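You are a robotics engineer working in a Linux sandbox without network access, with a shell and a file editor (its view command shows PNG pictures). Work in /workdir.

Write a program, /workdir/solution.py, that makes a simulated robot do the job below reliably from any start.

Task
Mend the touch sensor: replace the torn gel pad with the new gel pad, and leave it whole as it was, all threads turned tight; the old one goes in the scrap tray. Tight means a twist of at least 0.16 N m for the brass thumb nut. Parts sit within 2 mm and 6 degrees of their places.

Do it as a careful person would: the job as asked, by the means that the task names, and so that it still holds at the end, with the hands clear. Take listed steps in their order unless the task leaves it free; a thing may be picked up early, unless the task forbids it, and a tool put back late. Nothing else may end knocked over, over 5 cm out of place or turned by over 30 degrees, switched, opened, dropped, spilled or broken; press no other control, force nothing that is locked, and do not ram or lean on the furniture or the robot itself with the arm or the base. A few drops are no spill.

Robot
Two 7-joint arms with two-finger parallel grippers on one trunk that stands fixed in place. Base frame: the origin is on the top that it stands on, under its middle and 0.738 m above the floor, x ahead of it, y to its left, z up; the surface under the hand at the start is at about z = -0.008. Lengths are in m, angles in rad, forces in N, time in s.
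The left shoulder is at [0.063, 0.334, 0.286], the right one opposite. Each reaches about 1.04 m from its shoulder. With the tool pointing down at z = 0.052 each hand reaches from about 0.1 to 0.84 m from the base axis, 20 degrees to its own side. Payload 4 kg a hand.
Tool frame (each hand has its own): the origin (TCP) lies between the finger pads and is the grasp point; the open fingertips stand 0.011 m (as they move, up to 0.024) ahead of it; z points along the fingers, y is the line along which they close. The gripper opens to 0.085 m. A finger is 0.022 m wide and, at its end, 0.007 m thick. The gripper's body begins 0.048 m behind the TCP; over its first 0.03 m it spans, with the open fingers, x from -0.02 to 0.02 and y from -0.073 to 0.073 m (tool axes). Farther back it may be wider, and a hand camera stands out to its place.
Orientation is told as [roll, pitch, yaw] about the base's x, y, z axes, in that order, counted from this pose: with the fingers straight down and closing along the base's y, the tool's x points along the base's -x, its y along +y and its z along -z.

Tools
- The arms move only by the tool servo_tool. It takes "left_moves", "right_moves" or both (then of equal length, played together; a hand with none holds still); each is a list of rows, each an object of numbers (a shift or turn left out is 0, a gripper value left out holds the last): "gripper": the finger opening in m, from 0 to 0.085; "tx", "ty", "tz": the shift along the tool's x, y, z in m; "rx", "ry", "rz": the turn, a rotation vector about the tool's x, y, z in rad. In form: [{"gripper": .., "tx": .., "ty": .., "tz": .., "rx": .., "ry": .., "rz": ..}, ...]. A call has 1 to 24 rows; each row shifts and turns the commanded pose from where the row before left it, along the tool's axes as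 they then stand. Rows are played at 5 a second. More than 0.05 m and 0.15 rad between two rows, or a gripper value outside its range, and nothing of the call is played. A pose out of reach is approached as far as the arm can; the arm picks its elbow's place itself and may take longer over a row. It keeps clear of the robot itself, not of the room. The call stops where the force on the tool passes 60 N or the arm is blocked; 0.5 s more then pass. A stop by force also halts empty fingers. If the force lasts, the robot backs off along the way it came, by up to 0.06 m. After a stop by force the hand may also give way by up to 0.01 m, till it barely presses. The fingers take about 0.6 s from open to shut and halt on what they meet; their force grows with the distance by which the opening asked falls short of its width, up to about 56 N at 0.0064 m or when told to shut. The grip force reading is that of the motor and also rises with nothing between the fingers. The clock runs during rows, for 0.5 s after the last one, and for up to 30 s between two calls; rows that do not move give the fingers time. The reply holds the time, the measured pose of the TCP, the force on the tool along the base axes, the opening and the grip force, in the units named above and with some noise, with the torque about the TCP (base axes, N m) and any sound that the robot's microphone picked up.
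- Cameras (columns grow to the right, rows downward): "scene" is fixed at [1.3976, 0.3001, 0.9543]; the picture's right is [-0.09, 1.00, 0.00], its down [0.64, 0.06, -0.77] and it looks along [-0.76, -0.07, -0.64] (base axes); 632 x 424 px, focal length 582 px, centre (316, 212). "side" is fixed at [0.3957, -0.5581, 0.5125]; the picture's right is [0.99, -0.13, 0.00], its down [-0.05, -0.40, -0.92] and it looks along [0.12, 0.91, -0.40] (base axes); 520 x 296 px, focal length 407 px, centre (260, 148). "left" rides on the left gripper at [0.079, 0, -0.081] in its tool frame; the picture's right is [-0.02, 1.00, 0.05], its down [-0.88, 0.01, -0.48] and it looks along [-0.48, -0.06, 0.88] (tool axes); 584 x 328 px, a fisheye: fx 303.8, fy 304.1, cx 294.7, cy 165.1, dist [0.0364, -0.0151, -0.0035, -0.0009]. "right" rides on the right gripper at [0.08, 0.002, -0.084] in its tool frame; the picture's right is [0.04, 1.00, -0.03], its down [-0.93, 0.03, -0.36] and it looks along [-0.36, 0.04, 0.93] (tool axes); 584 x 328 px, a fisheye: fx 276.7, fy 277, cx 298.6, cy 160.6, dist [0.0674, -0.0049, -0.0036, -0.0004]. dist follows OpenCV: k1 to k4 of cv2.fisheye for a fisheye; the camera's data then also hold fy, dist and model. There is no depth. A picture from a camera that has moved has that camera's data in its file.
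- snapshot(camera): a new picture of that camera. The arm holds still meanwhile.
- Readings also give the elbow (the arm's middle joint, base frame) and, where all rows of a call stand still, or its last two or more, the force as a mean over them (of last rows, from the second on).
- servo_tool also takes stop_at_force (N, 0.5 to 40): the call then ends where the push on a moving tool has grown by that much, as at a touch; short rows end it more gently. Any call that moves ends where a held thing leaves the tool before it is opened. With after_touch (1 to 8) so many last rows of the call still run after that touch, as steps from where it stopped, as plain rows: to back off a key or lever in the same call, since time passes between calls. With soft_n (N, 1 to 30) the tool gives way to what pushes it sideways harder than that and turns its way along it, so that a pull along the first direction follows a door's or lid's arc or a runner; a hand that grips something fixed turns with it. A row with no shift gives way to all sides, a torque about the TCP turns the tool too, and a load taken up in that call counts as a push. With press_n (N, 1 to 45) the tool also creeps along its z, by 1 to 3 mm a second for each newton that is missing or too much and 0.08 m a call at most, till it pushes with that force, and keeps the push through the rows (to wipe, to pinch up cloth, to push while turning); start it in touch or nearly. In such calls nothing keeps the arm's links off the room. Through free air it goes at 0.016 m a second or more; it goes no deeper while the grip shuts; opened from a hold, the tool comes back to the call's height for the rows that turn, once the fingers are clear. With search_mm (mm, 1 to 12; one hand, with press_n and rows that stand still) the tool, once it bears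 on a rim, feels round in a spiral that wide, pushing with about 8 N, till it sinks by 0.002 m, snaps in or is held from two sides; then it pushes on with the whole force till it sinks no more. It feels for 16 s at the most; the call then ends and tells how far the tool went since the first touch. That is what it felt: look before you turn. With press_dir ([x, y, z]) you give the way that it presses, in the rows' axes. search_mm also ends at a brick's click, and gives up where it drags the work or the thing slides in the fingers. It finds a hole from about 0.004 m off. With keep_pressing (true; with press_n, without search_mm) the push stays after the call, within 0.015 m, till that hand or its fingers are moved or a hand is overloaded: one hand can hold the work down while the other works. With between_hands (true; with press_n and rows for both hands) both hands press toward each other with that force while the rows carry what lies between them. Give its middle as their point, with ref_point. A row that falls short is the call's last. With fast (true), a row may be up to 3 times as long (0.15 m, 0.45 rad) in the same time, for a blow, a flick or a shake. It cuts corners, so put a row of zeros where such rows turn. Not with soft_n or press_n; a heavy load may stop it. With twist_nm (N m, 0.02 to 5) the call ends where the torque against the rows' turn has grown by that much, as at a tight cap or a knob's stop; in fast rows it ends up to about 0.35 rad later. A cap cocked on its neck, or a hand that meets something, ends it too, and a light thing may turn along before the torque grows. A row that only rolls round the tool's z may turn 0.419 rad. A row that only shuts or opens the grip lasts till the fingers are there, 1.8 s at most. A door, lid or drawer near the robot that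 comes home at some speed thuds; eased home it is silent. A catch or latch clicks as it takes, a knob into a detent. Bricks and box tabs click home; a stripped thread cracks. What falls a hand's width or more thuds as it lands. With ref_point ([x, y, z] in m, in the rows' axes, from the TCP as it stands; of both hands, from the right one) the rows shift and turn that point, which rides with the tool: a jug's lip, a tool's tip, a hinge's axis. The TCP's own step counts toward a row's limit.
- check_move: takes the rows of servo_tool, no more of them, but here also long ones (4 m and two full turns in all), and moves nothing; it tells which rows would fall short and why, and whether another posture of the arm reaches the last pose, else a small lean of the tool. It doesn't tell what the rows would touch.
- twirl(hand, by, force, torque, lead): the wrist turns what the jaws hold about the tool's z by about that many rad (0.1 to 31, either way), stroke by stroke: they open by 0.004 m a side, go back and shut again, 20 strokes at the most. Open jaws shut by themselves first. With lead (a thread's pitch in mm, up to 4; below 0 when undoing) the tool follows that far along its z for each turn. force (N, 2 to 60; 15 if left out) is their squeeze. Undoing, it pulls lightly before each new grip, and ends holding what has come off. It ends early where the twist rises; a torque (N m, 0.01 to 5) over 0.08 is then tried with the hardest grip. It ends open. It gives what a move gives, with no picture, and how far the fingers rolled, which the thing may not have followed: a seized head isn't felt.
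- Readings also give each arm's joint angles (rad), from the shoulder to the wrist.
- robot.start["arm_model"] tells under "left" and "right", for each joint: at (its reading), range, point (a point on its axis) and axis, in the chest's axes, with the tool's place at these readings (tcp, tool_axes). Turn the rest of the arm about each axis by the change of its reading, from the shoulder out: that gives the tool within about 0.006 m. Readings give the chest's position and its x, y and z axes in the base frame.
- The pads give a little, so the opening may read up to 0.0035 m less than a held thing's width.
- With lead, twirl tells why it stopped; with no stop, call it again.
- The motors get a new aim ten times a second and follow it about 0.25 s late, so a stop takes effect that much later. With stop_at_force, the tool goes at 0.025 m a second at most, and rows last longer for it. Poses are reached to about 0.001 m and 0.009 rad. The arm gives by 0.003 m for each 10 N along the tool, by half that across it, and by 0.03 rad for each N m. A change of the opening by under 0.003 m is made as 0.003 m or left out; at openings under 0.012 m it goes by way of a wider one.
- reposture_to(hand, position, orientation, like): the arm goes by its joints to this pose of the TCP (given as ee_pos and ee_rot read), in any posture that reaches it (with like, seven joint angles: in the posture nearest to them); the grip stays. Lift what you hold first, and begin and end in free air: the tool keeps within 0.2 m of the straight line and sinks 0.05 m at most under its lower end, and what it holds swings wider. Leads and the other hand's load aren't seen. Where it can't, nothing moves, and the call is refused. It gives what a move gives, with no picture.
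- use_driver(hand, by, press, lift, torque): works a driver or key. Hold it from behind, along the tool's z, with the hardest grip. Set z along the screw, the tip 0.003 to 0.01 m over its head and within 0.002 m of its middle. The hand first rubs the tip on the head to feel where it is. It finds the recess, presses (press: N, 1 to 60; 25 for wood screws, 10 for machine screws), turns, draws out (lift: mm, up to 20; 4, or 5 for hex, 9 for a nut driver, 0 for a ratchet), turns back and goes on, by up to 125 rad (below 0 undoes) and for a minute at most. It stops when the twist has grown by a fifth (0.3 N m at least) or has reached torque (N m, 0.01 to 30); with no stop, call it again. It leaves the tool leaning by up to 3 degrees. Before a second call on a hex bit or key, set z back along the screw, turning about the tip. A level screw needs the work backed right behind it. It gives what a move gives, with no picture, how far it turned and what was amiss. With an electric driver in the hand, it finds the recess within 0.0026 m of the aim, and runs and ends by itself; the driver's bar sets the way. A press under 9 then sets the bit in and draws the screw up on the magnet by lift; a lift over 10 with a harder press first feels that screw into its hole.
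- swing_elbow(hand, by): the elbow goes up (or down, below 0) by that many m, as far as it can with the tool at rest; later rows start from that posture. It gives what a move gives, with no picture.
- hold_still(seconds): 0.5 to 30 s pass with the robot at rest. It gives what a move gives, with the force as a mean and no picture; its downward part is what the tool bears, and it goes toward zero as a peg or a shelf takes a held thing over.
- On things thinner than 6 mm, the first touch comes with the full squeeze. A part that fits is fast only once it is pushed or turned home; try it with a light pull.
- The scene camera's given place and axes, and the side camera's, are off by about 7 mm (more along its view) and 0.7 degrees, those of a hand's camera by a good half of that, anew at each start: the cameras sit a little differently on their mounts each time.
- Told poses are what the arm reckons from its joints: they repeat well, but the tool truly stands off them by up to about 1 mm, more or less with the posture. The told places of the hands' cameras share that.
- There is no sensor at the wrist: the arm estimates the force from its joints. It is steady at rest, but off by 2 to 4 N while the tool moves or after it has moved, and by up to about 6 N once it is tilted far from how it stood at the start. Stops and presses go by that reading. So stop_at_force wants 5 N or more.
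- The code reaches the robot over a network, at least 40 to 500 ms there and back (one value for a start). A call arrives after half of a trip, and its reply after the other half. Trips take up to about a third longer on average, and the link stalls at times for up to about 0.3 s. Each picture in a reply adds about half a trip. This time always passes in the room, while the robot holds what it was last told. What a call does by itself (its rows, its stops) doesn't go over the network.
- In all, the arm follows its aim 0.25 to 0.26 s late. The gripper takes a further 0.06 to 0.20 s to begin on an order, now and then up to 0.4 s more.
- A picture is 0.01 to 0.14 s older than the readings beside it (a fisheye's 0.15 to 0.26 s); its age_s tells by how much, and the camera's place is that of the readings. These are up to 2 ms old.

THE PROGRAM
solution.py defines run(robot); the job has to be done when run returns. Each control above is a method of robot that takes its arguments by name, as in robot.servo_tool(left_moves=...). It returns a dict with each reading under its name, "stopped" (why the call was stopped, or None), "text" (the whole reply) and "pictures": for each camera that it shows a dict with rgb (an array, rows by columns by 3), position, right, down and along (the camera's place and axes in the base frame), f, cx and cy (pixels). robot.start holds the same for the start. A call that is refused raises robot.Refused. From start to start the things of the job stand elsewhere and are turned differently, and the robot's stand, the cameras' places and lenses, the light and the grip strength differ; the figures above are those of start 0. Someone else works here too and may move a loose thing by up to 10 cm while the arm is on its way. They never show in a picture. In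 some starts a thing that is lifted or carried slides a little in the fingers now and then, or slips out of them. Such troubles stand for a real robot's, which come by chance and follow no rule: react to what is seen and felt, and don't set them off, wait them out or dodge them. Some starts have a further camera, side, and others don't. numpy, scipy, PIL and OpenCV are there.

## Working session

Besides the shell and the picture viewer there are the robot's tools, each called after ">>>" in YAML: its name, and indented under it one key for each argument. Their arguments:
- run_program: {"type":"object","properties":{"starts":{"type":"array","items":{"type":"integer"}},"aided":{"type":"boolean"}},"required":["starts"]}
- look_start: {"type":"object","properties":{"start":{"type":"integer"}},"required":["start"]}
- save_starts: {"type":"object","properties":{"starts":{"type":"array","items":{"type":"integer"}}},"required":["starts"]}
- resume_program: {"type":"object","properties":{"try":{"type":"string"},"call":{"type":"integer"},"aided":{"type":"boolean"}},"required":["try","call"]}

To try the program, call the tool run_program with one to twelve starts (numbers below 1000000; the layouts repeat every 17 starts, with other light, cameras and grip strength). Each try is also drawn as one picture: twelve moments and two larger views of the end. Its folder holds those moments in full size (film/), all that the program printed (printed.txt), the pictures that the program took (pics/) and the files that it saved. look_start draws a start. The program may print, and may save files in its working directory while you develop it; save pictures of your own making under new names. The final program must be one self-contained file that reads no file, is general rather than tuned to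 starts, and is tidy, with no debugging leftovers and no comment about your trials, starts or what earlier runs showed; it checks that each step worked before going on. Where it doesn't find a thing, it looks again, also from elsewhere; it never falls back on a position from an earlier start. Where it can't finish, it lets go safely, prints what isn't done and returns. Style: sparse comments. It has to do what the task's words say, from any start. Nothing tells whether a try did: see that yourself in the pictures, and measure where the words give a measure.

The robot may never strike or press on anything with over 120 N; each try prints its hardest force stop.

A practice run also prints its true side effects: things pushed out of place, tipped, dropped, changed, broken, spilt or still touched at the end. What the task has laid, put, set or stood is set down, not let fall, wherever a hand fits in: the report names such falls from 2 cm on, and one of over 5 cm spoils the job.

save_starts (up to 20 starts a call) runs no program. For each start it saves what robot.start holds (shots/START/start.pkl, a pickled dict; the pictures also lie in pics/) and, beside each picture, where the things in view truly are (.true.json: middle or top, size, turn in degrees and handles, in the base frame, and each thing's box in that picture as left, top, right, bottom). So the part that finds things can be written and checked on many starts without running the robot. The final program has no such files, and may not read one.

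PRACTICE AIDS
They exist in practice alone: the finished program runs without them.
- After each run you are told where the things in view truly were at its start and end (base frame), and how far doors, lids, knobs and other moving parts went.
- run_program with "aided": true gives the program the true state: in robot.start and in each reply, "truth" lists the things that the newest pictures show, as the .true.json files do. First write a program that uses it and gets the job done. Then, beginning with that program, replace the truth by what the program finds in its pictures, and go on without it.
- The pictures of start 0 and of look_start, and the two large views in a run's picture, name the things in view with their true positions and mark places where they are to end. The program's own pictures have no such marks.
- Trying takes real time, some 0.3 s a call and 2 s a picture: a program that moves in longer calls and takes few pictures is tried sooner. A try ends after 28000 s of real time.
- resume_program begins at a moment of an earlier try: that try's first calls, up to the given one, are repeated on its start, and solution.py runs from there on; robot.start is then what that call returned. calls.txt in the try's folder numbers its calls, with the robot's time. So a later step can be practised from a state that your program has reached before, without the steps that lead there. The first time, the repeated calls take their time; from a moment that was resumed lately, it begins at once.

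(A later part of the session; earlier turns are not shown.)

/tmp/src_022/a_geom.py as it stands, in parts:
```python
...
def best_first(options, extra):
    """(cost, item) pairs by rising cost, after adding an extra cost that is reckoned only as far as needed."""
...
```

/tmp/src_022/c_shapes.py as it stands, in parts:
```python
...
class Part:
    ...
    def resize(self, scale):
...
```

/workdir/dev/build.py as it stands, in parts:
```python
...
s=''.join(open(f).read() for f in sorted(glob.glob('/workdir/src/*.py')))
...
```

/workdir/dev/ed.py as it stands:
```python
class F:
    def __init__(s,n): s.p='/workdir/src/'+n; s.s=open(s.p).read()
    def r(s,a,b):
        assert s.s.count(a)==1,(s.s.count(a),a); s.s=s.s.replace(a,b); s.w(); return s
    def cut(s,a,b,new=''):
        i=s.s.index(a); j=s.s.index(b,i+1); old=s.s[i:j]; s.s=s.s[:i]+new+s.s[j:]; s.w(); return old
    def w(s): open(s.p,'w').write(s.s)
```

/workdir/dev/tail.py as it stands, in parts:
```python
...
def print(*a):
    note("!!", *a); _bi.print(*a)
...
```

```bash
cd /workdir; cat src/g_bench.py
```

```text
# ---------------------------------------------------------------- the bench: what is where, and ways across it

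class Bench:
    def __init__(self, robot):
        self.robot = robot
        self.arms = [Arm(robot, "left"), Arm(robot, "right")]
        self.feet = [np.zeros(3), *(arm.shoulder * [1, 1, 0] for arm in self.arms)]
        self.arm = self.table = self.tray = self.held = self.grasp = None
        self.base, self.hood = Part("base", "base"), Part("dust hood", "hood")
        self.nuts = [Part("first thumb nut", "nut"), Part("second thumb nut", "nut")]
        self.plate, self.ring = Part("clamp plate", "plate"), Part("light ring", "ring")
        self.torn, self.new = Part("torn gel pad", "pad"), Part("new gel pad", "pad")
        self.parts = [self.base, self.hood, *self.nuts, self.plate, self.ring, self.torn, self.new]
        self.sights, self.shunned = [], []

    @property
    def ground(self):
        return self.base.pose[2, 3]

    def solids(self, without=None):
        found = [solid for part in self.parts if part.pose is not None and part not in (without, self.held)
                 for solid in part.solids()]
        return found + (tray_solids(*self.tray) if self.tray else [])

    def hand_points(self, poses, gap):
        points = np.vstack([Arm.BEHIND_HAND, *(lattice(b, 0.012) for b in hand_boxes(gap))])
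        return np.vstack([apply(T, points) for T in poses])

    def moving_points(self, poses, gap):
        load = [apply(T @ inv(self.grasp.pose), self.held.body) for T in poses if self.held]
        return np.vstack([self.hand_points(poses, gap), *load])

    def hazard(self, points):
        return self.table.read(self.table.hazard, points) if self.table else np.full(len(points), TALLEST)

    def route(self, goal, gap):
        """Up, across and down to the goal, as low as is clear."""
        start = self.arm.aim
        if apart(start, goal) < 0.006 and turn_between(start, goal) < 0.1:
            return [at_height(start, max(start[2, 3], goal[2, 3])), goal]
        way = self.arm.sweep(at_height(start, 0), at_height(goal, 0))
        points = self.moving_points(way, max(gap, self.arm.gap))
        below = np.maximum(tops(points, grown(self.solids(), (0.015, 0.015, 0))), self.hazard(points))
        unforeseen = TALLEST_LOOSE - 0.015 if apart(start, goal) > 0.06 else 0.01
        height = max((np.maximum(below, unforeseen) - points[:, 2]).max() + 0.02, min(start[2, 3], goal[2, 3]))
        heights = np.linspace(max(height, start[2, 3]), max(height, goal[2, 3]), len(way))
        return [*(raised(T, z) for T, z in zip(way, heights)), goal]

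    def risk(self, pose, gap):
        points = self.hand_points([pose], gap)
        return max(0, (self.hazard(points) - points[:, 2]).max())

    def clear_poses(self, options, gap, without=None, margin=0.0):
        """The (cost, tool pose) options that meet no known thing, the best first; nearing the unknown costs extra."""
        solids = grown(self.solids(without), (3 * MM, 3 * MM, 0))

        def extra(pose):
            low = raised(pose, -margin)
            points, risk = self.hand_points([low], gap), self.risk(low, gap)
            below = np.maximum(tops(points, solids), self.ground if self.table else -1)
            return np.inf if (points[:, 2] < below - MM).any() or margin and risk else 20 * np.ceil(risk / 0.015)

        return best_first(options, extra)

    def attainable(self, options, gap, without=None, margin=0.0):
        """Those of the clear poses that the arm can get to."""
        for _, pose in itertools.islice(self.clear_poses(options, gap, without, margin), 30):
            if self.arm.can_follow(self.route(pose, gap)):
                note(self.risk(pose, gap) > 0 and ("   risk", self.risk(pose, gap)))
                yield pose

    def in_reach(self, poses):
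        return [(0, pose) for pose in poses if np.isfinite(self.arm.strain(pose))]

    def go(self, goal, gap=None):
        arm = self.arm
        way = self.route(goal, gap or arm.gap)[:-1]
        while len(way) > 2 and abs(arm.twist(goal) - arm.twist(arm.aim)) + 4 * apart(goal, arm.aim) > 1:
            arm.move(*way[:8], gap=gap)
            arm.raise_elbow()
            way = way[8:] or way[-1:]
        lowest = self.moving_points([goal], gap or arm.gap)[:, 2].min()
        wary = min(max(self.risk(goal, gap or arm.gap), TALLEST_LOOSE - lowest), way[-1][2, 3] - goal[2, 3])
        arm.move(*way, raised(goal, wary), gap=gap, rest=2)
        if lean_of(goal) > 0.7:
            arm.raise_elbow(0.5)
        if wary > MM and arm.move(goal, step=5 * MM, rest=2, touch=10):
            raise self.bumped()

    def bumped(self):
        """The hand met something: keep off that place, and look for the loose things anew."""
        self.shunned.append((level(self.arm.pose[:3, 3]), box(0.05, 0.05, -MM, 0)))
        for part in self.parts:
            part.strayed |= part.pose is not None and part is not self.torn and not part.seated
        return Trouble("something is in the hand's way")

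    def look(self, point, distance, twist, lean=0.35, aside=0.0):
        """A picture of a place from about that distance and side, or None."""
        arm = self.arm
        gap = None if self.held else 0.085
        if not self.held:
            arm.untangle()
        back = frame(-apply(arm.mount, np.array([aside, -0.12, 1]) * distance))
        poses = [raised(tool(point, arm.bearing(point) + np.pi + twist + turn, lean + nod) @ back, higher)
                 for higher, nod, turn in itertools.product((0, 0.06, 0.13), (0, 0.25, -0.35, -0.7), (0, -0.5, 0.5))]
        for pose in itertools.islice(self.attainable(self.in_reach(poses), gap or arm.gap, margin=0.02), 3):
            try:
                self.go(pose, gap)
                return arm.view()
            except Trouble:
                if self.held:
                    raise
        return None

    def looks(self, point, distance, *angles):
        return filter(None, (self.look(point, distance, *np.atleast_1d(angle)) for angle in angles))

    # ------------------------------------------------------------ the sensor

    def place_of(self, part):
        side = 2 * self.nuts.index(part) - 1 if part.kind == "nut" else 0
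        return side * STUD_X, 0, part.drawing.get("seat", 0)

    def add_sights(self, views):
        shown = [self.hood] if self.hood.seated else [self.plate, *self.nuts]
        for view, part in itertools.product(views, [self.base, *shown]):
            others = [] if part is self.hood else grown(self.solids(part), (0, 0, -MM))
            self.sights.append((view, part, self.place_of(part), others))

    def set_sensor(self, pose, scale):
        for part in self.parts:
            built_in = part is not self.new and part.pose is part.seat
            part.resize(scale)
            part.seat = pose @ frame(np.array(self.place_of(part)) * scale * MM)
            if built_in:
                part.pose = part.seat

    def fit_sensor(self, free, reaches):
        pose = fit(self.sights, self.base.pose, free, reaches)
        self.set_sensor(pose, self.base.scale)
        scores = [agreement(view, part, part.seat, others) for view, part, _, others in self.sights]
        note("sensor", pose[:3, 3], np.degrees(yaw_of(pose)), self.base.scale, self.arm.fix[:3, 3], turn_of(self.arm.fix), np.round(scores, 2))
        return np.mean(scores)

    def rough_places(self):
        yield from hood_places([View(p) for p in self.robot.start["pictures"].values()])[:2]
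        for arm in self.arms:
            arm.stow()
        cameras = self.robot.start["pictures"]
        yield from hood_places([View(self.robot.snapshot(camera=c)["pictures"][c]) for c in cameras])[:3]

    def use(self, arm):
        for other in self.arms:
            if other is not arm:
                other.stow()
        if arm is not self.arm or arm.stowed:
            arm.unstow()
        self.arm = arm

    def find_sensor(self):
        """Find the closed sensor from high up; gives the pictures."""
        for place in self.rough_places():
            self.use(min(self.arms, key=lambda arm: abs(norm((place - arm.shoulder)[:2]) - 0.45)))
            views = list(self.looks(place, 0.37, 0, (-1.1, 0.35, 0.25), (1.1, 0.35, 0.25)))
            for view in views:
                outline_seen = footprint(view, "orange", 0.043, 0.093, (0.095, 0.055), (0.145, 0.095))
                if outline_seen is None:
                    continue
                self.arm.fix[:], self.sights = np.eye(4), []
                self.set_sensor(at_height(outline_seen[0], -0.005), outline_seen[1][0] / 0.119)
                self.add_sights([view])
                self.fit_sensor(FLAT + (2,) + SCALE, (10, 6, 4))
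                self.sights = []
                self.add_sights(views)
                if self.fit_sensor(FLAT + (2,) + SCALE + MOUNT, (16, 12, 8, 5, 3, 2, 2)) > 0.6:
                    return views
        raise Trouble("the sensor was not found")

    def touch_table(self):
        """The table's height where the shut fingers meet it."""
        arm = self.arm
        spots = [(cost, spot @ tool(UP * (tip_reach(0) + 0.03), 0)) for cost, spot in self.free_spots(self.nuts[0])]
        poses = [(cost + arm.strain(T), T) for cost, T in spots]
        for pose in itertools.islice(self.attainable(poses, 0, margin=0.03), 0, 12, 4):
            self.go(pose, 0.0)
            arm.move(raised(pose, -0.023), step=0.005, touch=10)
            touched = arm.touch_down(raised(pose, -0.03), step=MM, early=-1)
            height = arm.pose[2, 3] - tip_reach(0)
            note("table", height, self.ground)
            if touched and abs(height - self.ground) < 5 * MM:
                return height
        raise Trouble("the table was not felt where it was seen")

    def measure_studs(self):
        first = len(self.sights)
        self.add_sights(self.looks(self.plate.pose[:3, 3], 0.17, (-1.2, 0), (0, 0), (1.2, 0)))
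        self.fit_sensor(FLAT + SCALE + MOUNT, (4, 3, 2, 2))
        self.sights = [sight for sight in self.sights[first:] if sight[1] is not self.base]
        if not self.sights or self.fit_sensor(FLAT, (3, 2, 2)) < 0.5:
            raise Trouble("the clamp plate and its nuts were not seen under the hood")

    def survey(self):
        """Pictures from several sides and a touch fix the sensor's pose and size, and the camera's mount."""
        self.table = self.tray = None
        views = self.find_sensor()
        self.spot_tray(views)
        self.table = Table(views, self.base.pose, self.solids())
        self.add_sights(self.looks(apply(self.hood.pose, (0, 0, 0.02)), 0.22,
                                   (1.3, -0.1), (0, 0.35, 0.5), (0, 0.35, -0.5), (-1.3, -0.1)))
        self.fit_sensor(FLAT + (2,) + SCALE + MOUNT, (8, 5, 3, 2, 2))
        self.set_sensor(at_height(self.base.pose, self.touch_table()), self.base.scale)
        self.fit_sensor(FLAT + SCALE + MOUNT, (5, 3, 2, 2))
        self.find(self.new, self.base.pose[:3, 3], views)
        if not self.spot_tray(views):
            self.find_tray()
        views += self.looks(self.tray[0][:3, 3], 0.45, 0.9, -0.6)
        self.table = Table(views, self.base.pose, self.solids())
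        note(dump(self, views))

    # ------------------------------------------------------------ loose things

    def spot_costs(self, part, centres):
        """Near the sensor is best, by a free way, well within reach and well away from the table's edge."""
        table, sensor = self.table, self.base.pose[:3, 3]
        ways = np.linspace(sensor, centres, 20)
        loose = [solid for solid in self.solids(part) if apart(solid[0], self.base.pose) > 0.05]
        loose = tops(table.grid, grown(loose, min(0.026, part.size[1] / 2))) > -0.5
        passing = table.read(loose * 1.0, ways).mean(0)
        cramped = np.min([norm(ways - foot) / min(0.13, norm(sensor - foot)) for foot in self.feet], (0, 1))
        reach = norm((centres - self.arm.shoulder)[:, :2])
        # The top certainly spans what stands on it.
        known = np.vstack([self.feet, *(apply(T, corners(b)) for T, b in self.solids())])
        span = cv2.convexHull(np.float32(known[:, :2]))
        beyond = np.array([-cv2.pointPolygonTest(span, tuple(map(float, c[:2])), True) for c in centres])
        # The robot stands amid the top, so its edge is on the sensor's other side. A dropped hood rolls that far.
        across = self.base.pose[:3, 1]
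        outward = (centres - sensor) @ across * np.sign(sensor @ across) + 0.02
        excesses = [1 - cramped, abs(reach - 0.46) - 0.14, beyond, 0.1 - table.read(table.inside, centres), outward]
        weights = [30, 30, 10, 12, 50 if part is self.hood else 4]
        return (4 + 8 * passing) * norm(centres - sensor) + weights @ np.maximum(0, excesses)

    def free_spots(self, part):
        table = self.table
        solids = self.solids(part) + (grown(self.new.solids(), 0.03) if part is self.hood else [])
        free = table.mask & (tops(table.grid, grown(solids + self.shunned, table.CELL)) < -0.5)
        for foot in self.feet:
            free &= norm(table.grid - foot) > 0.1
        room = ndimage.distance_transform_edt(free) * table.CELL
        centres = table.grid[::3, ::3][room[::3, ::3] > 0.025] * [1, 1, 0] + self.ground * UP
        costs, rim, spots = self.spot_costs(part, centres), lattice(box(*part.size[:2] / 2, 0, 0), 0.015), []
        for yaw in yaw_of(self.base.pose) + all_round(8):
            margin = table.read(room, centres[:, None] + apply(level((0, 0, 0), yaw), rim)).min(1)
            total = costs + 100 * np.maximum(0, 0.032 - margin) + 100 * (margin < 0.015)
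            total += 30 * np.maximum(0, 0.13 - margin) * part.toppled
            chosen = np.argsort(total).take(2 ** np.arange(10) - 1, mode="clip")
            spots += [(total[k], level(centres[k], yaw)) for k in chosen if total[k] < 100]
        return spots

    def scan(self, centre, distance):
        """Pictures of a place from several sides, then of the table around it."""
        yield from self.looks(centre, distance, 0, 1.2)
        yield from self.looks(centre, 0.45, -1.2, 0)
        for bearing in all_round(6):
            point = apply(level(centre, bearing), (0.27, 0, 0))
            if self.table.read(self.table.outside, point[None])[0] < 0.08:
                yield from self.looks(point, 0.4, 0)

    def spot_tray(self, views):
        for view in views:
            tray = footprint(view, "yellow", self.ground + 0.004, self.ground + 0.026, (0.11, 0.08), (0.19, 0.14))
            if tray:
                self.tray = tray
                note("tray", tray[0][:3, 3], np.degrees(yaw_of(tray[0])), tray[1])
                return True
        return False

    def find_tray(self):
        if not self.spot_tray(self.scan((self.tray[0] if self.tray else self.base.pose)[:3, 3], 0.36)):
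            raise Trouble("the scrap tray was not found")

    def fallen(self, view, part, pixel, heights):
        """Rough poses of the part, lying anyhow near that pixel on things of those heights."""
        others, (upright, *tilted) = self.solids(part), part.postures()
        ways = [*itertools.product(heights, tilted), *((z + dz, upright) for z in heights for dz in (0, 0.012, 0.024))]
        found = []
        for z, posture in ways:
            rise = apply(posture, part.middle)[2]
            found += search(view, part, view.on_plane(pixel, z + rise) - rise * UP, posture, 0.035, others, 3)
        return cheapest(found)[:10]

    def support(self, part, pose):
        return max(self.ground, *tops(apply(pose, part.face), self.solids(part)))

    def deck(self, part):
        """The height of the sensor's top as it is built up now."""
        return tops(apply(self.base.pose, [(0, 0.021, 0)]), self.solids(part))[0]

    def likeliest(self, views, part, poses):
        """(cost, pose) of those poses that the views bear out; it costs more to float or be sunk into something."""
        others, found = self.solids(part), []
        for pose in poses:
            score = min(agreement(view, part, pose, others) for view in views)
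            body = apply(pose, part.body)
            air = (body[:, 2] - np.maximum(tops(body, grown(others, (-2 * MM, -2 * MM, 0))), self.ground)).min()
            doubt = 0.04 * (tilt_of(pose) > 0.3)
            if doubt or apart(pose, part.seat) > 3 * MM:
                doubt += np.clip((abs(air) - MM) * (40 if len(views) > 1 else 5), 0, 0.2)
            if (score > max(0.5, 0.45 + doubt) and body[:, 2].min() > self.ground - (0.006 if len(views) > 1 else 0.03)
                    and min(least_agreement(view, part, pose, others) for view in views) > 0.35):
                found.append((doubt - score, pose))
        note("   likeliest", len(views), part.name, [(round(-s, 2), apply(T, part.middle), round(np.degrees(tilt_of(T)))) for s, T in sorted(found, key=lambda i: i[0])[:3]])
        return found

    def sightings(self, view, part, centre):
        """(cost, pose) for the ways in which the part may be lying in this picture."""
        others = self.solids(part)
        found = search(view, part, [*centre[:2], self.ground], np.eye(4), 0.75 * view.eye[2], others, 12)
        poses = [fit_part([view], part, T, others) for _, T in found if self.could_lie(part, T)]
        alike = [s for s in others if part.colour in ("pale", "metal") or apart(s[0], self.base.pose) > 0.01]
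        rough = self.fallen(view, part, view.project(self.plate.seat[:3, 3]), [self.deck(part)])
        for pixel in self.table.patches(view, part, grown(alike, 2 * MM))[:3]:
            rough += self.fallen(view, part, pixel, [self.ground])
        poses += [fit_part([view], part, T, others, free=FREE) for T in (part.seat, *rough) if self.could_lie(part, T)]
        return self.likeliest([view], part, poses)

    def could_lie(self, part, pose):
        """Amid bare table, not where it was grasped for in vain, not inside the sensor, and not where its twin is."""
        middle, face = apply(pose, part.middle), apply(pose, part.face)
        around = middle + np.array(circle(norm(part.size[:2]) / 2 / MM + 22, 0))[:, :3] * MM
        others = [other for other in self.parts if other is not part and other.pose is not None]
        sensor = [solid for other in others if other.seated for solid in other.solids()]
        twins = [apply(other.pose, other.middle) for other in others if other.kind == part.kind]
        return ((self.table.read(self.table.outside, around) < 0.004).mean() > 0.2
                and sum(apart(pose, T) < 0.01 and abs(tilt_of(pose) - tilt_of(T)) < 0.3 for T in part.missed) < 2
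                and (tops(face, sensor) < face[:, 2] + 0.003).mean() > 0.7
                and all(norm(middle[:2] - twin[:2]) > 0.012 for twin in twins))

    def confirm(self, part, pose):
        """Take a close look from two sides, and if the part is there or near by, keep its pose."""
        others, middle = self.solids(part), apply(pose, part.middle)
        views, rough, heights = [], [pose], [self.ground]
        reaches = (12, 8, 5, 3, 2) if part is self.hood else (4, 3, 2, 2)
        if apart(pose, self.base.pose) < 0.1:
            rough += [part.seat]
            heights += [self.ground + self.base.boxes[0, 1, 2], self.deck(part)]
        for view in self.looks(middle, 0.2, (-0.7, 0.05), (0.7, 0.05)):
            views.append(view)
            rough += self.fallen(view, part, view.project(middle), heights)
            poses = (fit_part(views, part, T, others, free=FREE, reaches=reaches) for T in rough)
            poses = [T for T in poses if self.could_lie(part, T) and self.right_one(view, part, T)]
            poses = cheapest(self.likeliest(views, part, poses))
            if not poses:
                return False
        if not views:
            return False
        pose = self.levelled(views, part, poses[0])
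        if part.pose is not None and np.trace((inv(part.pose) @ pose)[:2, :2]) < 0:
            pose = pose @ level((0, 0, 0), np.pi)
        part.pose, part.strayed = pose, False
        note("   confirm", part.name, pose[:3, 3], np.degrees([yaw_of(pose), tilt_of(pose)]))
        return True

    def levelled(self, views, part, pose):
        """The pose laid on its nearest face, at the height of its seat or support if near, where the views allow."""
        others = self.solids(part)

        def score(T):
            return min(agreement(view, part, T, others) for view in views)

        if part.kind == "nut":
            pose = pose @ level((0, 0, 0), np.arctan2(pose[2, 1], pose[2, 0]))
        up = pose[2, :3]
        face, angle = np.sign(up) * (abs(up) == abs(up).max()), np.arccos(min(1, abs(up).max()))
        if angle * part.size[0] > 0.01:
            return pose
        laid = pose @ frame(part.middle, np.cross(face, up) / np.sinc(angle / np.pi)) @ frame(-part.middle)
        foot = apply(laid, part.body)[:, 2].min()
        heights = (part.seat[2, 3], 2 * MM), (self.support(part, laid), 4 * MM), (foot, MM)
        fits = (fit_part(views, part, raised(laid, z - foot), others) for z, slack in heights if abs(z - foot) < slack)
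        return next((T for T in fits if score(T) > score(pose) - 0.15), pose)

    def right_one(self, view, part, pose):
        upright = tilt_of(pose) < 0.5
        if upright and part.kind == "pad" and shows_tear(view, part, pose) != (part is self.torn):
            return False
        if upright and part.kind == "nut" and shows_neck(view, part, pose):
            return False
        return looks_like(view, part, pose, self.solids(part))

    def find(self, part, centre, views=()):
        tried = []
        for batch in itertools.chain([views], zip(self.scan(centre, 0.3))):
            before = len(tried)
            for pose in cheapest(item for view in batch for item in self.sightings(view, part, centre)):
                near = [apart(pose, other) < 0.025 for other in tried]
                if len(tried) < before + 2 and sum(near) < 2 and not any(near[before:]):
                    if self.confirm(part, pose):
                        return
                    tried.append(pose)
        raise Lost(f"the {part.name} was not found")

    def take_stock(self):
        for part in self.parts:
            if part.strayed and not self.confirm(part, part.pose):
                self.find(part, part.pose[:3, 3])
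```

```bash
cd /workdir; cat src/h_job.py
```

```text
# ---------------------------------------------------------------- the repair

class Repair(Bench):
    def __init__(self, robot):
        super().__init__(robot)
        self.failed_grasps = []

    def tool_poses(self, goals, grasp):
        """The tool's (cost, pose) for each (cost, pose) of a part in that grasp, if in reach and above the table."""
        hand = self.hand_points([grasp.pose], grasp.width + PLAY)
        poses = ((cost + self.arm.strain(goal @ grasp.pose), goal @ grasp.pose) for cost, goal in goals
                 if (hand @ goal[2, :3]).min() + goal[2, 3] > self.ground - MM)
        return [(cost, pose) for cost, pose in poses if np.isfinite(cost)]

    def destination(self, part, goals, grasp):
        return next(self.attainable(self.tool_poses(goals, grasp), grasp.width + PLAY, part), None)

    def plan(self, part, goals):
        """A grasp that serves both where the part lies and at one of the goals, or None."""
        turns = all_round(24)[:12] if part.kind == "nut" else [0]
        alike, options = [(0, part.pose @ level((0, 0, 0), turn)) for turn in turns], []
        to_seat = any(apart(goal, part.seat) < MM for _, goal in goals)

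        def tried(pose):
            return sum(apart(pose, T) < 0.012 and turn_between(pose, T) < 0.3 for T in self.failed_grasps)

        def hindrance(option):
            grasp, *ends = option
            best = (next(self.clear_poses(end, grasp.width + PLAY, part), [np.inf])[0] for end in ends)
            return sum(best) - sum(map(least_cost, ends))

        for grasp in part.grasps(to_turn=part.on_stud or part.kind == "nut" and to_seat):
            here = [(cost + 4 * tried(pose), pose) for cost, pose in self.tool_poses(alike, grasp)]
            there = here and self.tool_poses(goals, grasp)
            if there:
                options.append((grasp.cost + least_cost(here) + least_cost(there), (grasp, here, there)))
        for _, (grasp, here, _) in itertools.islice(best_first(options, hindrance), 30):
            pose = next(self.attainable(here, grasp.width + PLAY, part), None)
            if pose is not None and self.destination(part, goals, grasp) is not None:
                part.pose = pose @ inv(grasp.pose)
                return grasp
        return None

    # ------------------------------------------------------------ goals

    def laid(self, part, spots):
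        if not part.toppled:
            return spots
        steady = [posture for posture in part.postures() if not 0.7 < tilt_of(posture) < 1.5]
        return [(cost, spot @ posture @ level((0, 0, 0), turn))
                for posture in steady for turn in all_round(2) for cost, spot in spots]

    def table_spots(self, part):
        """A toppled part that the wrist cannot right in one go is best laid with its top away from the shoulder."""
        def awkwardness(pose):
            away = (pose[:3, 3] - self.arm.shoulder)[:2]
            return 50 * tilt_of(pose) + (tilt_of(pose) > 0.8) * (40 - 3 * pose[:2, 2] @ away / norm(away))

        return [(cost + awkwardness(pose), pose) for cost, pose in self.laid(part, self.free_spots(part))]

    def tray_spots(self, part):
        pose, size = self.tray
        return self.laid(part, [(20 * abs(x), pose @ level((x, 0, 0), yaw))
                                for x in (0, -size[0] / 6, size[0] / 6) for yaw in all_round(12)])

    def seats(self, part):
        """None for a part that lies askew: it is laid flat first."""
        as_it_was = part.kind not in ("nut", "pad")
        return [(2.5 * turn * as_it_was, part.seat @ level((0, 0, 0), turn))
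                for turn in all_round(12 if part.kind == "nut" else 2) if part.flat]

    def set_aside(self, part):
        return part.flat and part.pose[2, 3] < self.ground + 0.03 and apart(part.pose, self.base.pose) > 0.05

    def in_tray(self, part):
        pose, size = self.tray
        points = apply(inv(pose) @ part.pose, part.body)
        return (np.abs(points[:, :2]) < size / 2).all() and points[:, 2].min() < 0.006

    def installed(self, part):
        return part.seated and (part.fastened or part.kind not in ("nut", "hood"))

    # ------------------------------------------------------------ handling

    @property
    def carried(self):
        return self.arm.pose @ inv(self.grasp.pose)

    def inspect(self, part, grasp):
        """Look at a part that lies flat from just above that grasp, and correct its pose."""
        if not part.flat:
            return
        gap, others = min(0.085, grasp.width + 0.03), self.solids(part)
        stations = (raised(part.pose @ grasp.pose, dz) for dz in (0.06, 0.045, 0.08, 0.03))
        above = next(self.attainable(self.in_reach(stations), gap), None)
        part.strayed = True
        if above is None:
            raise Trouble("there is no room to look at it")
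        self.go(above, gap)
        view = self.arm.view()
        poses = [fit_part([view], part, part.pose, others, free=(2,) if part.on_stud else FLAT, reaches=reaches)
                 for reaches in ((3, 2, 2), (8, 5, 3, 2), (16, 10, 5, 3, 2))]
        scores = [agreement(view, part, pose, others) - 0.03 * k for k, pose in enumerate(poses)]
        pose = poses[np.argmax(scores)]
        note("inspect", part.name, np.round(scores, 2), pose[:3, 3], np.round((inv(part.pose) @ pose)[:3, 3] / MM, 1), round(np.degrees(yaw_of(inv(part.pose) @ pose)), 1))
        if max(scores) < 0.65 or not self.right_one(view, part, pose):
            raise Trouble("it is not seen where it should be")
        part.pose, part.strayed = pose, False

    def holds(self, grasp):
        return self.arm.squeeze > 8 and abs(self.arm.gap - grasp.width) < 3 * MM

    def withdrawn(self, part, pose):
        """The tool drawn off the part: straight back from the hollow hood, else upward along the finger pads."""
        return frame(-0.05 * pose[:3, 2] if part is self.hood else 0.04 * (UP - pose[2, 1] * pose[:3, 1])) @ pose

    def pick(self, part, grasp):
        arm, screwed, pose = self.arm, part.on_stud, part.pose @ grasp.pose
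        if screwed:
            pose = self.over_stud(part, yaw_of(pose), 5.5 * MM)
        self.go(self.withdrawn(part, pose), grasp.width + PLAY)
        part.strayed, part.fastened = True, False
        self.failed_grasps.append(pose)
        if arm.touch_down(pose, step=5 * MM, beyond=0) and arm.pose[2, 3] > pose[2, 3] + 2 * MM:
            raise self.bumped()
        if screwed:
            self.unscrew(part)
        arm.grip(grasp.width - BITE)
        note("   grip", arm.gap, arm.squeeze, grasp.width, np.round((inv(pose) @ arm.pose)[:3, 3] / MM, 1), "twist", round(arm.twist(pose), 2), round(lean_of(pose), 2), round(slant_of(pose), 2), np.round(grasp.pose[:3, 3] / MM))
        if not self.holds(grasp):
            part.missed += [] if part.seated else [part.pose]
            raise Trouble("the fingers missed it")
        self.failed_grasps, part.missed = [], []
        in_hand = inv(grasp.pose)
        if not screwed:
            in_hand[[0, 2], 3] = (inv(arm.pose) @ part.pose)[[0, 2], 3]
        self.held, self.grasp = part, grasp._replace(pose=inv(in_hand))

    def lift(self):
        if apart(self.arm.pose, self.base.pose) > 0.06:
            self.arm.move(raised(self.arm.aim, 0.03), step=0.01)
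        elif not self.arm.pull_up(0.03, tries=4):
            raise Trouble("it is stuck")

    def carry(self, goals, hover):
        """Take the held part to above the best of the goals; gives the tool's pose at the goal."""
        pose = self.destination(self.held, goals, self.grasp)
        if pose is None:
            raise Trouble("its place is out of reach")
        self.go(raised(pose, hover))
        return pose

    def release(self, pose):
        """Let go of the part, which has come to rest with the tool near that pose."""
        part, arm, self.held = self.held, self.arm, None
        part.pose = pose @ inv(self.grasp.pose)
        part.pose[:2, 3] = self.carried[:2, 3]
        arm.grip(self.grasp.width + PLAY)
        arm.move(self.withdrawn(part, arm.aim), step=0.01)

    def set_down(self, pose):
        if not self.arm.touch_down(pose):
            raise Trouble("nothing bears it there")
        early = self.arm.pose[2, 3] - pose[2, 3] - 6.5 * MM
        if early > 0 and early > self.sag():
            raise self.bumped()
        self.release(pose)

    def put_aside(self, part):
        self.lift()
        self.set_down(self.carry(self.table_spots(part), 0.025))

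    def put_in_tray(self, part):
        self.lift()
        pose = self.carry(self.tray_spots(part), 0.04)
        if not tray_shown(self.arm.view(), *self.tray, grown(part.solids(self.carried), 0.005)):
            self.find_tray()
            pose = self.carry(self.tray_spots(part), 0.04)
        self.set_down(pose)

    def sag(self):
        """How much lower the held part is seen in the fingers than it was taken; infinite if it lies askew."""
        arm, part, others = self.arm, self.held, self.solids()
        view, start = arm.view(), self.carried
        if part.kind == "nut":
            start = start @ level((0, 0, 0), yaw_of(self.grasp.pose))
        poses = [fit_part([view], part, start, others, free=(0, 2), reaches=reaches)
                 for reaches in ((3, 2, 2), (8, 5, 3, 2), (20, 12, 6, 3, 2))]
        scores = [agreement(view, part, pose, others) - 0.04 * k for k, pose in enumerate(poses)]
        aside, _, up = (inv(start) @ poses[np.argmax(scores)])[:3, 3]
        note("   in hand", np.round(scores, 2), round(aside / MM, 1), round(up / MM, 1))
        return -up if self.holds(self.grasp) and max(scores) > 0.45 and abs(aside) < 3 * MM else np.inf

    def put_on_seat(self, part):
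        arm = self.arm
        self.lift()
        stud_top = tops(self.nuts[0].seat[None, :3, 3], self.solids())[0]
        pose = self.carry(self.seats(part), stud_top + 0.015 - part.seat[2, 3])
        if self.sag() > (3 * MM if part.kind in ("nut", "pad") else part.proud):
            raise Trouble("it lies badly in the fingers")
        arm.snapped = False
        doubtful = part.proud - 2.2 * MM * (part.kind == "nut")
        arm.touch_down(pose, step=1.5 * MM, early=doubtful)
        before = np.inf
        while pose[2, 3] + doubtful < arm.pose[2, 3] < before - 1.5 * MM:
            before = arm.pose[2, 3]
            arm.press(12, search_mm=3)
        if arm.pose[2, 3] > pose[2, 3] + part.proud:
            raise Trouble("it did not go on")
        if part.kind == "nut":
            return self.screw_on(part, pose)
        if part is self.hood:
            self.snap_on(part)
        self.release(pose)

    def snap_on(self, hood):
        arm = self.arm
        for force in (20, 34, 45):
            arm.press(force)
            if arm.snapped:
                break
        else:
            arm.servo([{"tz": 0.5 * MM}] * 5 + [{"tz": 0.0}] * 3)
        arm.press(3)
        hood.fastened = arm.snapped

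    # ------------------------------------------------------------ the nuts

    def over_stud(self, nut, yaw, tips):
        """The tool's pose with the fingertips that high over the plate, where they pass over the gel."""
        return tool(nut.seat[:3, 3] + UP * (tips + tip_reach(nut.size[0])), yaw)

    def unscrew(self, nut):
        arm = self.arm
        for k in range(8):
            arm.twirl(by=-31.0, lead=-1.0, force=30 if k < 4 else 60)
            if "come off" in arm.stopped:
                return
            if "nothing" in arm.stopped:
                break
            if k or arm.stopped:
                # At the end of its thread the nut may want a firmer pull than the twirl gives.
                arm.grip(nut.size[0] - BITE)
                if arm.pull_up(4 * MM, tries=1):
                    return
                arm.grip(nut.size[0] + 0.01)
                arm.forget_aim(strained=True)
            arm.move(self.over_stud(nut, yaw_of(arm.pose), 5.5 * MM))
        raise Trouble("it did not come off its stud")

    def screw_on(self, nut, pose):
        arm = self.arm
        self.held, nut.pose = None, pose @ inv(self.grasp.pose)
        for k in range(8):
            arm.twirl(by=12.5 if k else 5.0, lead=1.0, torque=TIGHT, force=30)
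            nut.fastened = "twist" in arm.stopped
            if arm.stopped:
                break
            arm.move(self.over_stud(nut, yaw_of(arm.pose), 7.5 * MM))
        arm.grip(nut.size[0] + PLAY)
        arm.move(raised(arm.aim, 0.03), step=0.01)

    # ------------------------------------------------------------ the steps

    def free_hand(self):
        """Set down whatever is still held, and rise."""
        arm, part = self.arm, self.held
        if not self.table:
            return
        for _ in range(3):
            if self.held and arm.squeeze > 8:
                with suppress(Trouble):
                    return self.put_aside(part)
        if self.held and arm.squeeze > 8:
            arm.touch_down(at_height(arm.aim, self.ground), step=3 * MM, beyond=0)
            self.release(arm.pose)
        if self.held:
            pose, self.held = self.carried, None
            part.pose = level([*pose[:2, 3], self.support(part, pose)], yaw_of(pose))
        arm.grip(arm.gap + PLAY)
        arm.move(raised(arm.aim, 0.04), step=0.01)

    def bring(self, part, goals, put, done):
        """Move the part, until it has been set down and is seen to be where it belongs."""
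        note("=== bring", part.name, put.__name__)
        placed = False
        for _ in range(14):
            try:
                self.take_stock()
                if placed and done(part):
                    return
                self.arm.untangle()
                grasp, way = self.plan(part, goals(part)), put
                if grasp is None:
                    grasp, way = self.plan(part, self.table_spots(part)), self.put_aside
                if grasp is None:
                    raise Lost(f"the {part.name} cannot be grasped where it lies")
                self.inspect(part, grasp)
                placed = False
                self.pick(part, grasp)
                way(part)
                placed = True
                self.inspect(part, self.grasp)
                part.strayed |= not done(part)
            except (Trouble, self.robot.Refused) as trouble:
                print(f"{part.name}: {trouble}")
                self.free_hand()
        raise Lost(f"the {part.name} could not be brought to its place")

    def take_off(self, part):
        self.bring(part, self.table_spots, self.put_aside, self.set_aside)

    def scrap(self, part):
        self.find_tray()
        self.bring(part, self.tray_spots, self.put_in_tray, self.in_tray)
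        self.find_tray()
        if not self.in_tray(part):
            part.strayed = True
            raise Trouble("the tray has been moved")

    def install(self, part):
        self.bring(part, self.seats, self.put_on_seat, self.installed)

    def steps(self):
        clamp = [*self.nuts, self.plate, self.ring]
        yield "find the sensor, the new pad and the tray", self.survey
        yield "take off the dust hood", self.take_off, self.hood
        yield "find the studs", self.measure_studs
        for part in clamp:
            yield f"take off the {part.name}", self.take_off, part
        yield "put the torn gel pad in the scrap tray", self.scrap, self.torn
        for part in (self.new, *clamp[::-1], self.hood):
            yield f"fit the {part.name}", self.install, part

    def persist(self, name, step, *parts):
        for _ in range(3):
            try:
                return step(*parts)
            except (Trouble, self.robot.Refused) as trouble:
                print(f"Trying to {name}: {trouble}")
                self.free_hand()
        raise Lost(f"it was not possible to {name}")


def run(robot):
    job = Repair(robot)
    steps = list(job.steps())
    try:
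        while steps:
            job.persist(*steps[0])
            steps.pop(0)
        print("The sensor is mended, and the torn pad is in the scrap tray.")
    except (Lost, Trouble, robot.Refused) as reason:
        print(f"Stopped: {reason}. Not done: {'; '.join(step[0] for step in steps)}.")
    try:
        job.free_hand()
    except (Trouble, robot.Refused) as reason:
        print(f"The hand could not be drawn back: {reason}.")
```

```bash
cd /workdir; ls runs/022_start155 runs/022_start155/pics | tail -50; cat dev/show.py; cat dev/build.py; cat dev/lint.py
```

```text
071_left.json
071_left.png
078_left.json
078_left.png
094_left.json
094_left.png
099_left.json
099_left.png
103_left.json
103_left.png
108_left.json
108_left.png
114_left.json
114_left.png
143_left.json
143_left.png
148_left.json
148_left.png
171_left.json
171_left.png
175_left.json
175_left.png
181_left.json
181_left.png
199_left.json
199_left.png
204_left.json
204_left.png
219_left.json
219_left.png
225_left.json
225_left.png
239_left.json
239_left.png
243_left.json
243_left.png
249_left.json
249_left.png
257_left.json
257_left.png
263_left.json
263_left.png
267_left.json
267_left.png
274_left.json
274_left.png
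295_left.json
295_left.png
299_left.json
299_left.png
import sys; sys.path.insert(0,'/workdir/dev')
from util import *
ims=[]
for a in sys.argv[1:]:
    run,ns=a.split(':'); job,views,T=recorded(run); print(run,sorted(views)[:30])
    for n in map(int,ns.split(',')):
        m=min(views,key=lambda k:abs(k-n)); im=views[m].rgb.astype(np.uint8).copy(); cv2.putText(im,f'{run[-3:]} {m}',(4,18),0,0.6,(0,255,255),2); ims.append(im)
tile(ims,3)
import glob,sys,re
s=''.join(open(f).read() for f in sorted(glob.glob('/workdir/src/*.py')))
if 'final' in sys.argv:
    s=''.join(l for l in s.splitlines(True) if not l.lstrip().startswith('note('))
else:
    s+=open('/workdir/dev/tail.py').read()
    for f in sys.argv[1:]: s+=open(f).read()
compile(s,'solution.py','exec')
open('/workdir/solution.py','w').write(s); print(len(s.splitlines()),'lines')
import ast,builtins,sys,symtable,re
src=open('/workdir/solution.py').read(); t=ast.parse(src)
top=symtable.symtable(src,'s','exec'); g={s.get_name() for s in top.get_symbols() if s.is_assigned() or s.is_imported() or s.is_namespace()}
def walk(tb):
    for s in tb.get_symbols():
        if s.is_global() and s.is_referenced() and s.get_name() not in g and not hasattr(builtins,s.get_name()): print('undefined',s.get_name(),tb.get_name())
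    for c in tb.get_children(): walk(c)
walk(top)
defs={n.name for n in ast.walk(t) if isinstance(n,(ast.FunctionDef,ast.ClassDef))}
stores={n.attr for n in ast.walk(t) if isinstance(n,ast.Attribute) and isinstance(n.ctx,ast.Store)}|{n.id for n in ast.walk(t) if isinstance(n,ast.Name) and isinstance(n.ctx,ast.Store)}
for n in ast.walk(t):
    if isinstance(n,ast.Attribute) and isinstance(n.value,ast.Name) and n.value.id in('self','arm','part','job','nut') and n.attr not in defs|stores|{'size','face','boxes','width','tips','rest','proud'}: print('attr?',n.value.id,n.attr,n.lineno)
for d in defs|g:
    if len(re.findall(r'\b'+d+r'\b',src))<2 and not d.startswith('_'): print('unused',d)
```

```bash
cd /workdir; python3 - <<'E'
import cv2,numpy as np,glob
fs=sorted(glob.glob('runs/022_start155/pics/*.png'))[-6:]
print(fs)
ims=[cv2.resize(cv2.imread(f),(584,328)) for f in fs]
cv2.imwrite('/tmp/a.png',np.vstack([np.hstack(ims[:3]),np.hstack(ims[3:])]))
E
ls runs/022_start155 runs/022_start155/film
```

```text
['runs/022_start155/pics/257_left.png', 'runs/022_start155/pics/263_left.png', 'runs/022_start155/pics/267_left.png', 'runs/022_start155/pics/274_left.png', 'runs/022_start155/pics/295_left.png', 'runs/022_start155/pics/299_left.png']
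runs/022_start155:
calls.txt
film
film.png
log.txt
pics
printed.txt
rec.pkl
solution.py
table.png

runs/022_start155/film:
00_0s.png
01_26s.png
02_52s.png
03_71s.png
04_96s.png
05_113s.png
06_145s.png
07_240s.png
08_371s.png
09_588s.png
10_727s.png
11_818s.png
```

View /tmp/a.png

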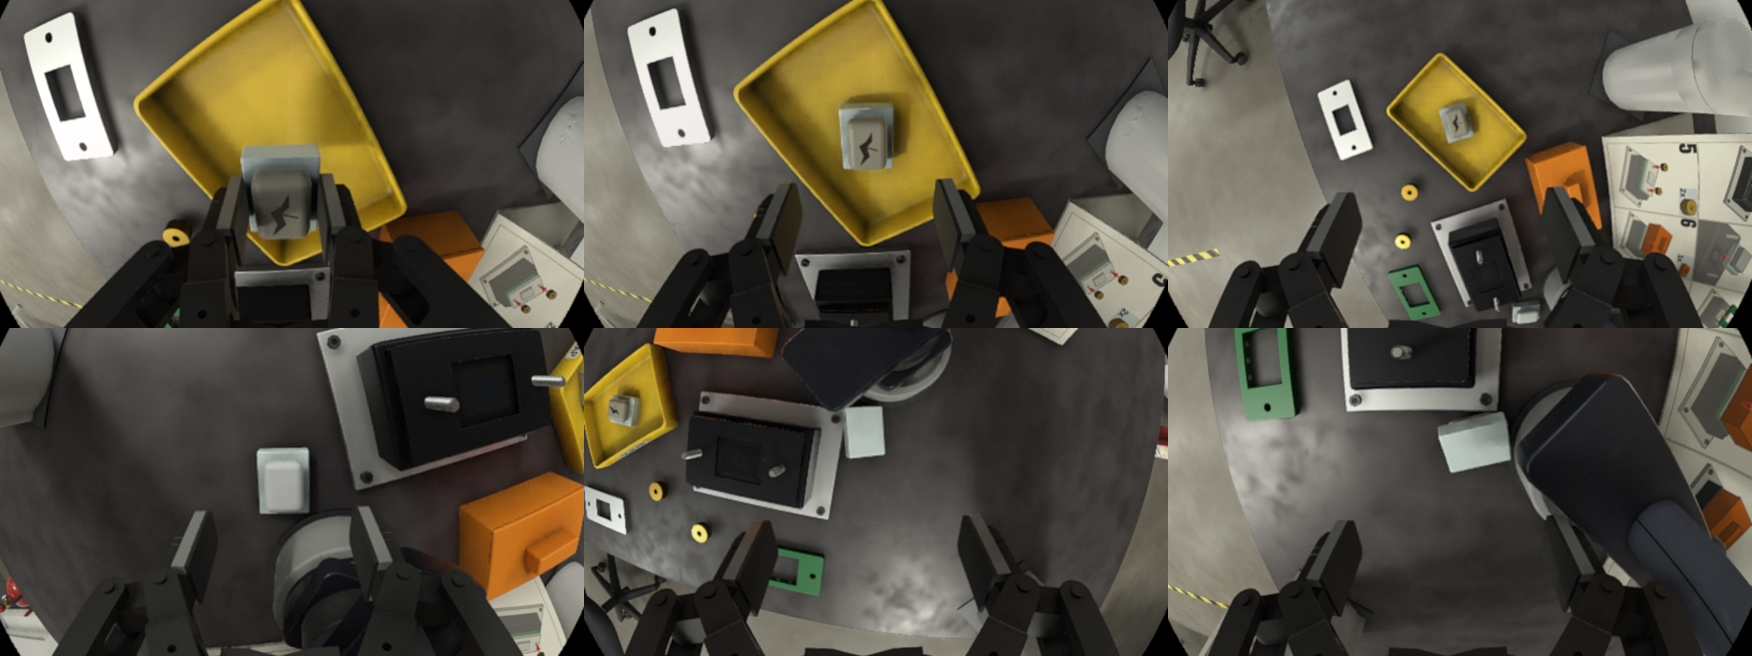

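```bash
cd /workdir; cat dev/tail.py; cat dev/util.py; ls dev; sed -n 275,305p runs/022_start155/calls.txt | cut -c1-200
```

```text
# ---- development harness
import time as _time, pickle as _pickle, traceback as _tb, builtins as _bi
np.set_printoptions(precision=4, suppress=True, linewidth=250)
_T0 = _time.time(); _LIMIT = 2600; _LOG = []; _REC = [None]
def note(*a):
    if len(a) == 1 and not isinstance(a[0], str):
        if not a[0]: return
        a = a[0]
    r = _REC[0]
    _LOG.append((f"[{r.n:3d} {r.t:6.1f}] " if r else "") + " ".join(("%.4f" % x if isinstance(x, float) else str(x)) for x in a).replace("\n", " | ").replace("np.float64", "").replace("array", ""))
def print(*a):
    note("!!", *a); _bi.print(*a)
def dump(job, views):
    g = job.table.grid; acc = np.zeros((*g.shape[:2], 3)); n = np.zeros(g.shape[:2])
    for v in views:
        s = v.sees(g); acc += colours_at(v, v.project(g)) * s[..., None]; n += s
    im = acc / np.maximum(n, 1)[..., None]; im[job.table.mask, 2] += 80
    cv2.imwrite("table.png", np.uint8(np.clip(im, 0, 255))[::-1, :, ::-1])
class _Rec:
    def __init__(s, robot):
        s.r, s.n, s.t, s.calls = robot, 0, 0.0, []
        s.start, s.Refused = robot.start, robot.Refused
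        s.keep("start", {}, robot.start)
    def keep(s, name, k, d):
        d = dict(d); d["pictures"] = {c: {**{a: b for a, b in p.items() if a != "rgb"}, "png": cv2.imencode(".png", np.asarray(p["rgb"], np.uint8))[1].tobytes()} for c, p in (d.get("pictures") or {}).items()}
        s.calls.append((name, k, d))
    def __getattr__(s, name):
        def call(**k):
            if _time.time() - _T0 > _LIMIT: raise RuntimeError("out of time")
            d = getattr(s.r, name)(**k); s.n += 1; s.t = d.get("t", s.t); s.keep(name, k, d)
            if "heard" in d.get("text", ""): note("   HEARD", d["text"].split("heard")[-1][:40])
            return d
        return call
_run = run
def run(robot):
    r = _REC[0] = _Rec(robot)
    try: _run(r)
    except Exception: print(_tb.format_exc()[-900:])
    _bi.print("wall", round(_time.time() - _T0))
    open("log.txt", "w").write("\n".join(_LOG) + "\n"); _pickle.dump(r.calls, open("rec.pkl", "wb"))
import json,glob,sys,os,pickle,time
import numpy as np
from PIL import Image
np.set_printoptions(precision=4,suppress=True,linewidth=200)
for f in sorted(glob.glob('/workdir/src/*.py')): exec(compile(open(f).read(),f,'exec'))
def loadpic(f):
    p=json.load(open(f[:-4]+'.json')); p['rgb']=np.array(Image.open(f).convert('RGB')); return p
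def tile(ims,n,out='/tmp/a.png'):
    h=max(i.shape[0] for i in ims); w=max(i.shape[1] for i in ims)
    W=np.zeros((h*((len(ims)+n-1)//n),w*n,3),np.uint8)
    for k,i in enumerate(ims):
        if i.ndim==2: i=np.dstack([i]*3)
        W[h*(k//n):h*(k//n)+i.shape[0],w*(k%n):w*(k%n)+i.shape[1]]=np.clip(i,0,255)
    Image.fromarray(W).save(out)
def draw(view,items,zoom=2,crop=None):
    im=cv2.resize(view.rgb.astype(np.uint8),None,fx=zoom,fy=zoom,interpolation=cv2.INTER_CUBIC); allp=[]
    for part,pose,others in items:
        i,px,n=outline(view,part,pose,others); allp.append(px)
        for p in px: cv2.circle(im,tuple(np.round(((p+0.5)*zoom-0.5)*16).astype(int)),12,(255,0,255),-1,cv2.LINE_AA,4)
    if crop:
        c=(view.project(items[0][1][:3,3])*zoom).astype(int)
        x=int(np.clip(c[0]-crop//2,0,im.shape[1]-crop)); y=int(np.clip(c[1]-crop//2,0,max(0,im.shape[0]-crop))); im=im[y:y+crop,x:x+crop]
    return im
class FakeArm:
    def __init__(s,start,hand):
        s.fix=np.eye(4); s.gap=0.085
        T=frame(start[hand+'_ee_pos'],Rotation.from_euler('xyz',start[hand+'_ee_rot']).as_rotvec())@FINGERS_DOWN
        s.mount=inv(T)@View(start['pictures'][hand]).told
    def view(s,f,gap=0.085):
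        p=loadpic(f); s.pose=View(p).told@inv(s.mount); s.gap=gap; v=View(p,s); v.tool=s.pose; return v
def truth(s):
    T={}
    for f in glob.glob(f'/workdir/shots/{s%17}/pics/*.true.json'):
        for t in json.load(open(f))['things']:
            if 'centre' in t: T[t['name']]=t
    return T

QUIET=[False]
def note(*a):
    if len(a)==1 and not isinstance(a[0],str):
        if not a[0]: return
        a=a[0]
    if not QUIET[0]: print(" ".join(("%.4f"%x if isinstance(x,float) else str(x)) for x in a).replace("np.float64","").replace("array","").replace("\n"," | "))
def dump(*a): pass
class End(Exception): pass
def unpack(d):
    d=dict(d); d['pictures']={c:{**p,'rgb':cv2.imdecode(np.frombuffer(p['png'],np.uint8),1)} for c,p in d['pictures'].items()}; return d
class Replay:
    class Refused(Exception): pass
    def __init__(s,run,stop=10**9):
        s.calls=pickle.load(open(f'/workdir/runs/{run}/rec.pkl','rb')); s.start=unpack(s.calls[0][2]); s.n=0; s.stop=stop
    def __getattr__(s,name):
        def call(**k):
            s.n+=1
            if s.n>=len(s.calls) or s.n>s.stop or s.calls[s.n][0]!=name: raise End(f'{s.n} {name}')
            return unpack(s.calls[s.n][2])
        return call
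def recorded(run):
    """job (nothing done yet), {call: view}, truth"""
    r=Replay(run); job=Repair(r); views={}; T={}
    for n,(name,k,d) in enumerate(r.calls):
        for t in d.get('truth') or []:
            if 'centre' in t: T.setdefault(t['name'],t)
        if name=='snapshot' and k['camera'] in('left','right'):
            job.arm=job.arms[k['camera']=='right']; v=views[n]=View(unpack(d)['pictures'][k['camera']],job.arm); v.tool=job.arm.pose; v.gap=job.arm.gap; v.truth=[t for t in d.get('truth') or [] if 'centre' in t]
        elif 'left_ee_pos' in d:
            for a in job.arms: a.read(d)
    return job,views,T
def replay(run,stop=10**9,quiet=True):
    """re-run the present program on a recording; gives the job"""
    jobs=[]; old=Repair.__init__
    def init(s,r): old(s,r); jobs.append(s)
    Repair.__init__=init; QUIET[0]=quiet
    try: globals()['run'](Replay(run,stop))
    except End as e: print('replay ended',e)
    Repair.__init__=old; QUIET[0]=False
    return jobs[0]
build.py
calls.py
drop1.py
drop2.py
drop3.py
drop4.py
drops.py
e1.py
e2.py
e3.py
ed.py
lint.py
m1.py
m2.py
m3.py
m4.py
m5.py
mkslip.py
mont.py
moved.py
nutcalls.py
only_survey.py
s1
show.py
slips.py
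stats.py
t1.py
t10.py
t11.py
t12.py
t13.py
t14.py
t15.py
t16.py
t17.py
t18.py
t19.py
t2.py
t20.py
t21.py
t3.py
t4.py
t5.py
t6.py
t7.py
t8.py
t9.py
tables.py
tail.py
util.py
x1.py
x2.py
x3.py
x4.py
x5.py
x6.py
xlib.py
275 812.9 s check_move
276 813.1 s check_move
277 813.4 s check_move
278 813.5 s check_move
279 813.6 s check_move
280 813.7 s check_move
281 813.8 s check_move
282 813.9 s check_move
283 814.0 s check_move
284 814.1 s check_move
285 814.2 s check_move
286 814.3 s check_move
287 814.5 s check_move
288 814.6 s check_move
289 814.7 s check_move
290 814.8 s check_move
291 814.9 s check_move
292 815.0 s check_move
293 815.1 s check_move
294 815.2 s check_move
295 815.3 s check_move
296 816.5 s servo_tool
297 817.9 s servo_tool
```

```bash
cd /workdir; python3 - <<'E'
import sys; sys.path.insert(0,'dev')
from ed import F
F('h_job').r("itertools.islice(best_first(options, hindrance), 30):","itertools.islice(best_first(options, hindrance), 400):")
E
cat > dev/resume.py <<'E'

# ---- replay a recording, then go on live
_FROM = ("/workdir/runs/022_start155/rec.pkl", 265)
class _Res:
    def __init__(s, robot):
        s.r, s.n, s.Refused = robot, 0, robot.Refused
        s.calls = _pickle.load(open(_FROM[0], "rb")); s.start = s.un(s.calls[0][2])
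    def un(s, d):
        d = dict(d); d["pictures"] = {c: {**p, "rgb": cv2.imdecode(np.frombuffer(p["png"], np.uint8), 1)} for c, p in d["pictures"].items()}; return d
    def __getattr__(s, name):
        def call(**k):
            s.n += 1
            if s.n > _FROM[1]: return getattr(s.r, name)(**k)
            assert s.calls[s.n][0] == name, (s.n, name)
            return s.un(s.calls[s.n][2])
        return call
_run2 = run
def run(robot): _run2(_Res(robot))
E
python3 dev/build.py /workdir/dev/resume.py; ls -la runs/022_start155/rec.pkl; sed -n 263,267p runs/022_start155/calls.txt
```

```text
1763 lines
-rw-r--r-- 1 agent agent 10521117 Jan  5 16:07 runs/022_start155/rec.pkl
263 802.5 s servo_tool
264 804.1 s servo_tool
265 804.2 s snapshot
266 810.5 s check_move
267 810.8 s check_moveTraceback (most recent call last):
  File "<stdin>", line 3, in <module>
  File "/workdir/dev/ed.py", line 2, in __init__
    def __init__(s,n): s.p='/workdir/src/'+n; s.s=open(s.p).read()
                                                  ~~~~^^^^^
FileNotFoundError: [Errno 2] No such file or directory: '/workdir/src/h_job'
```

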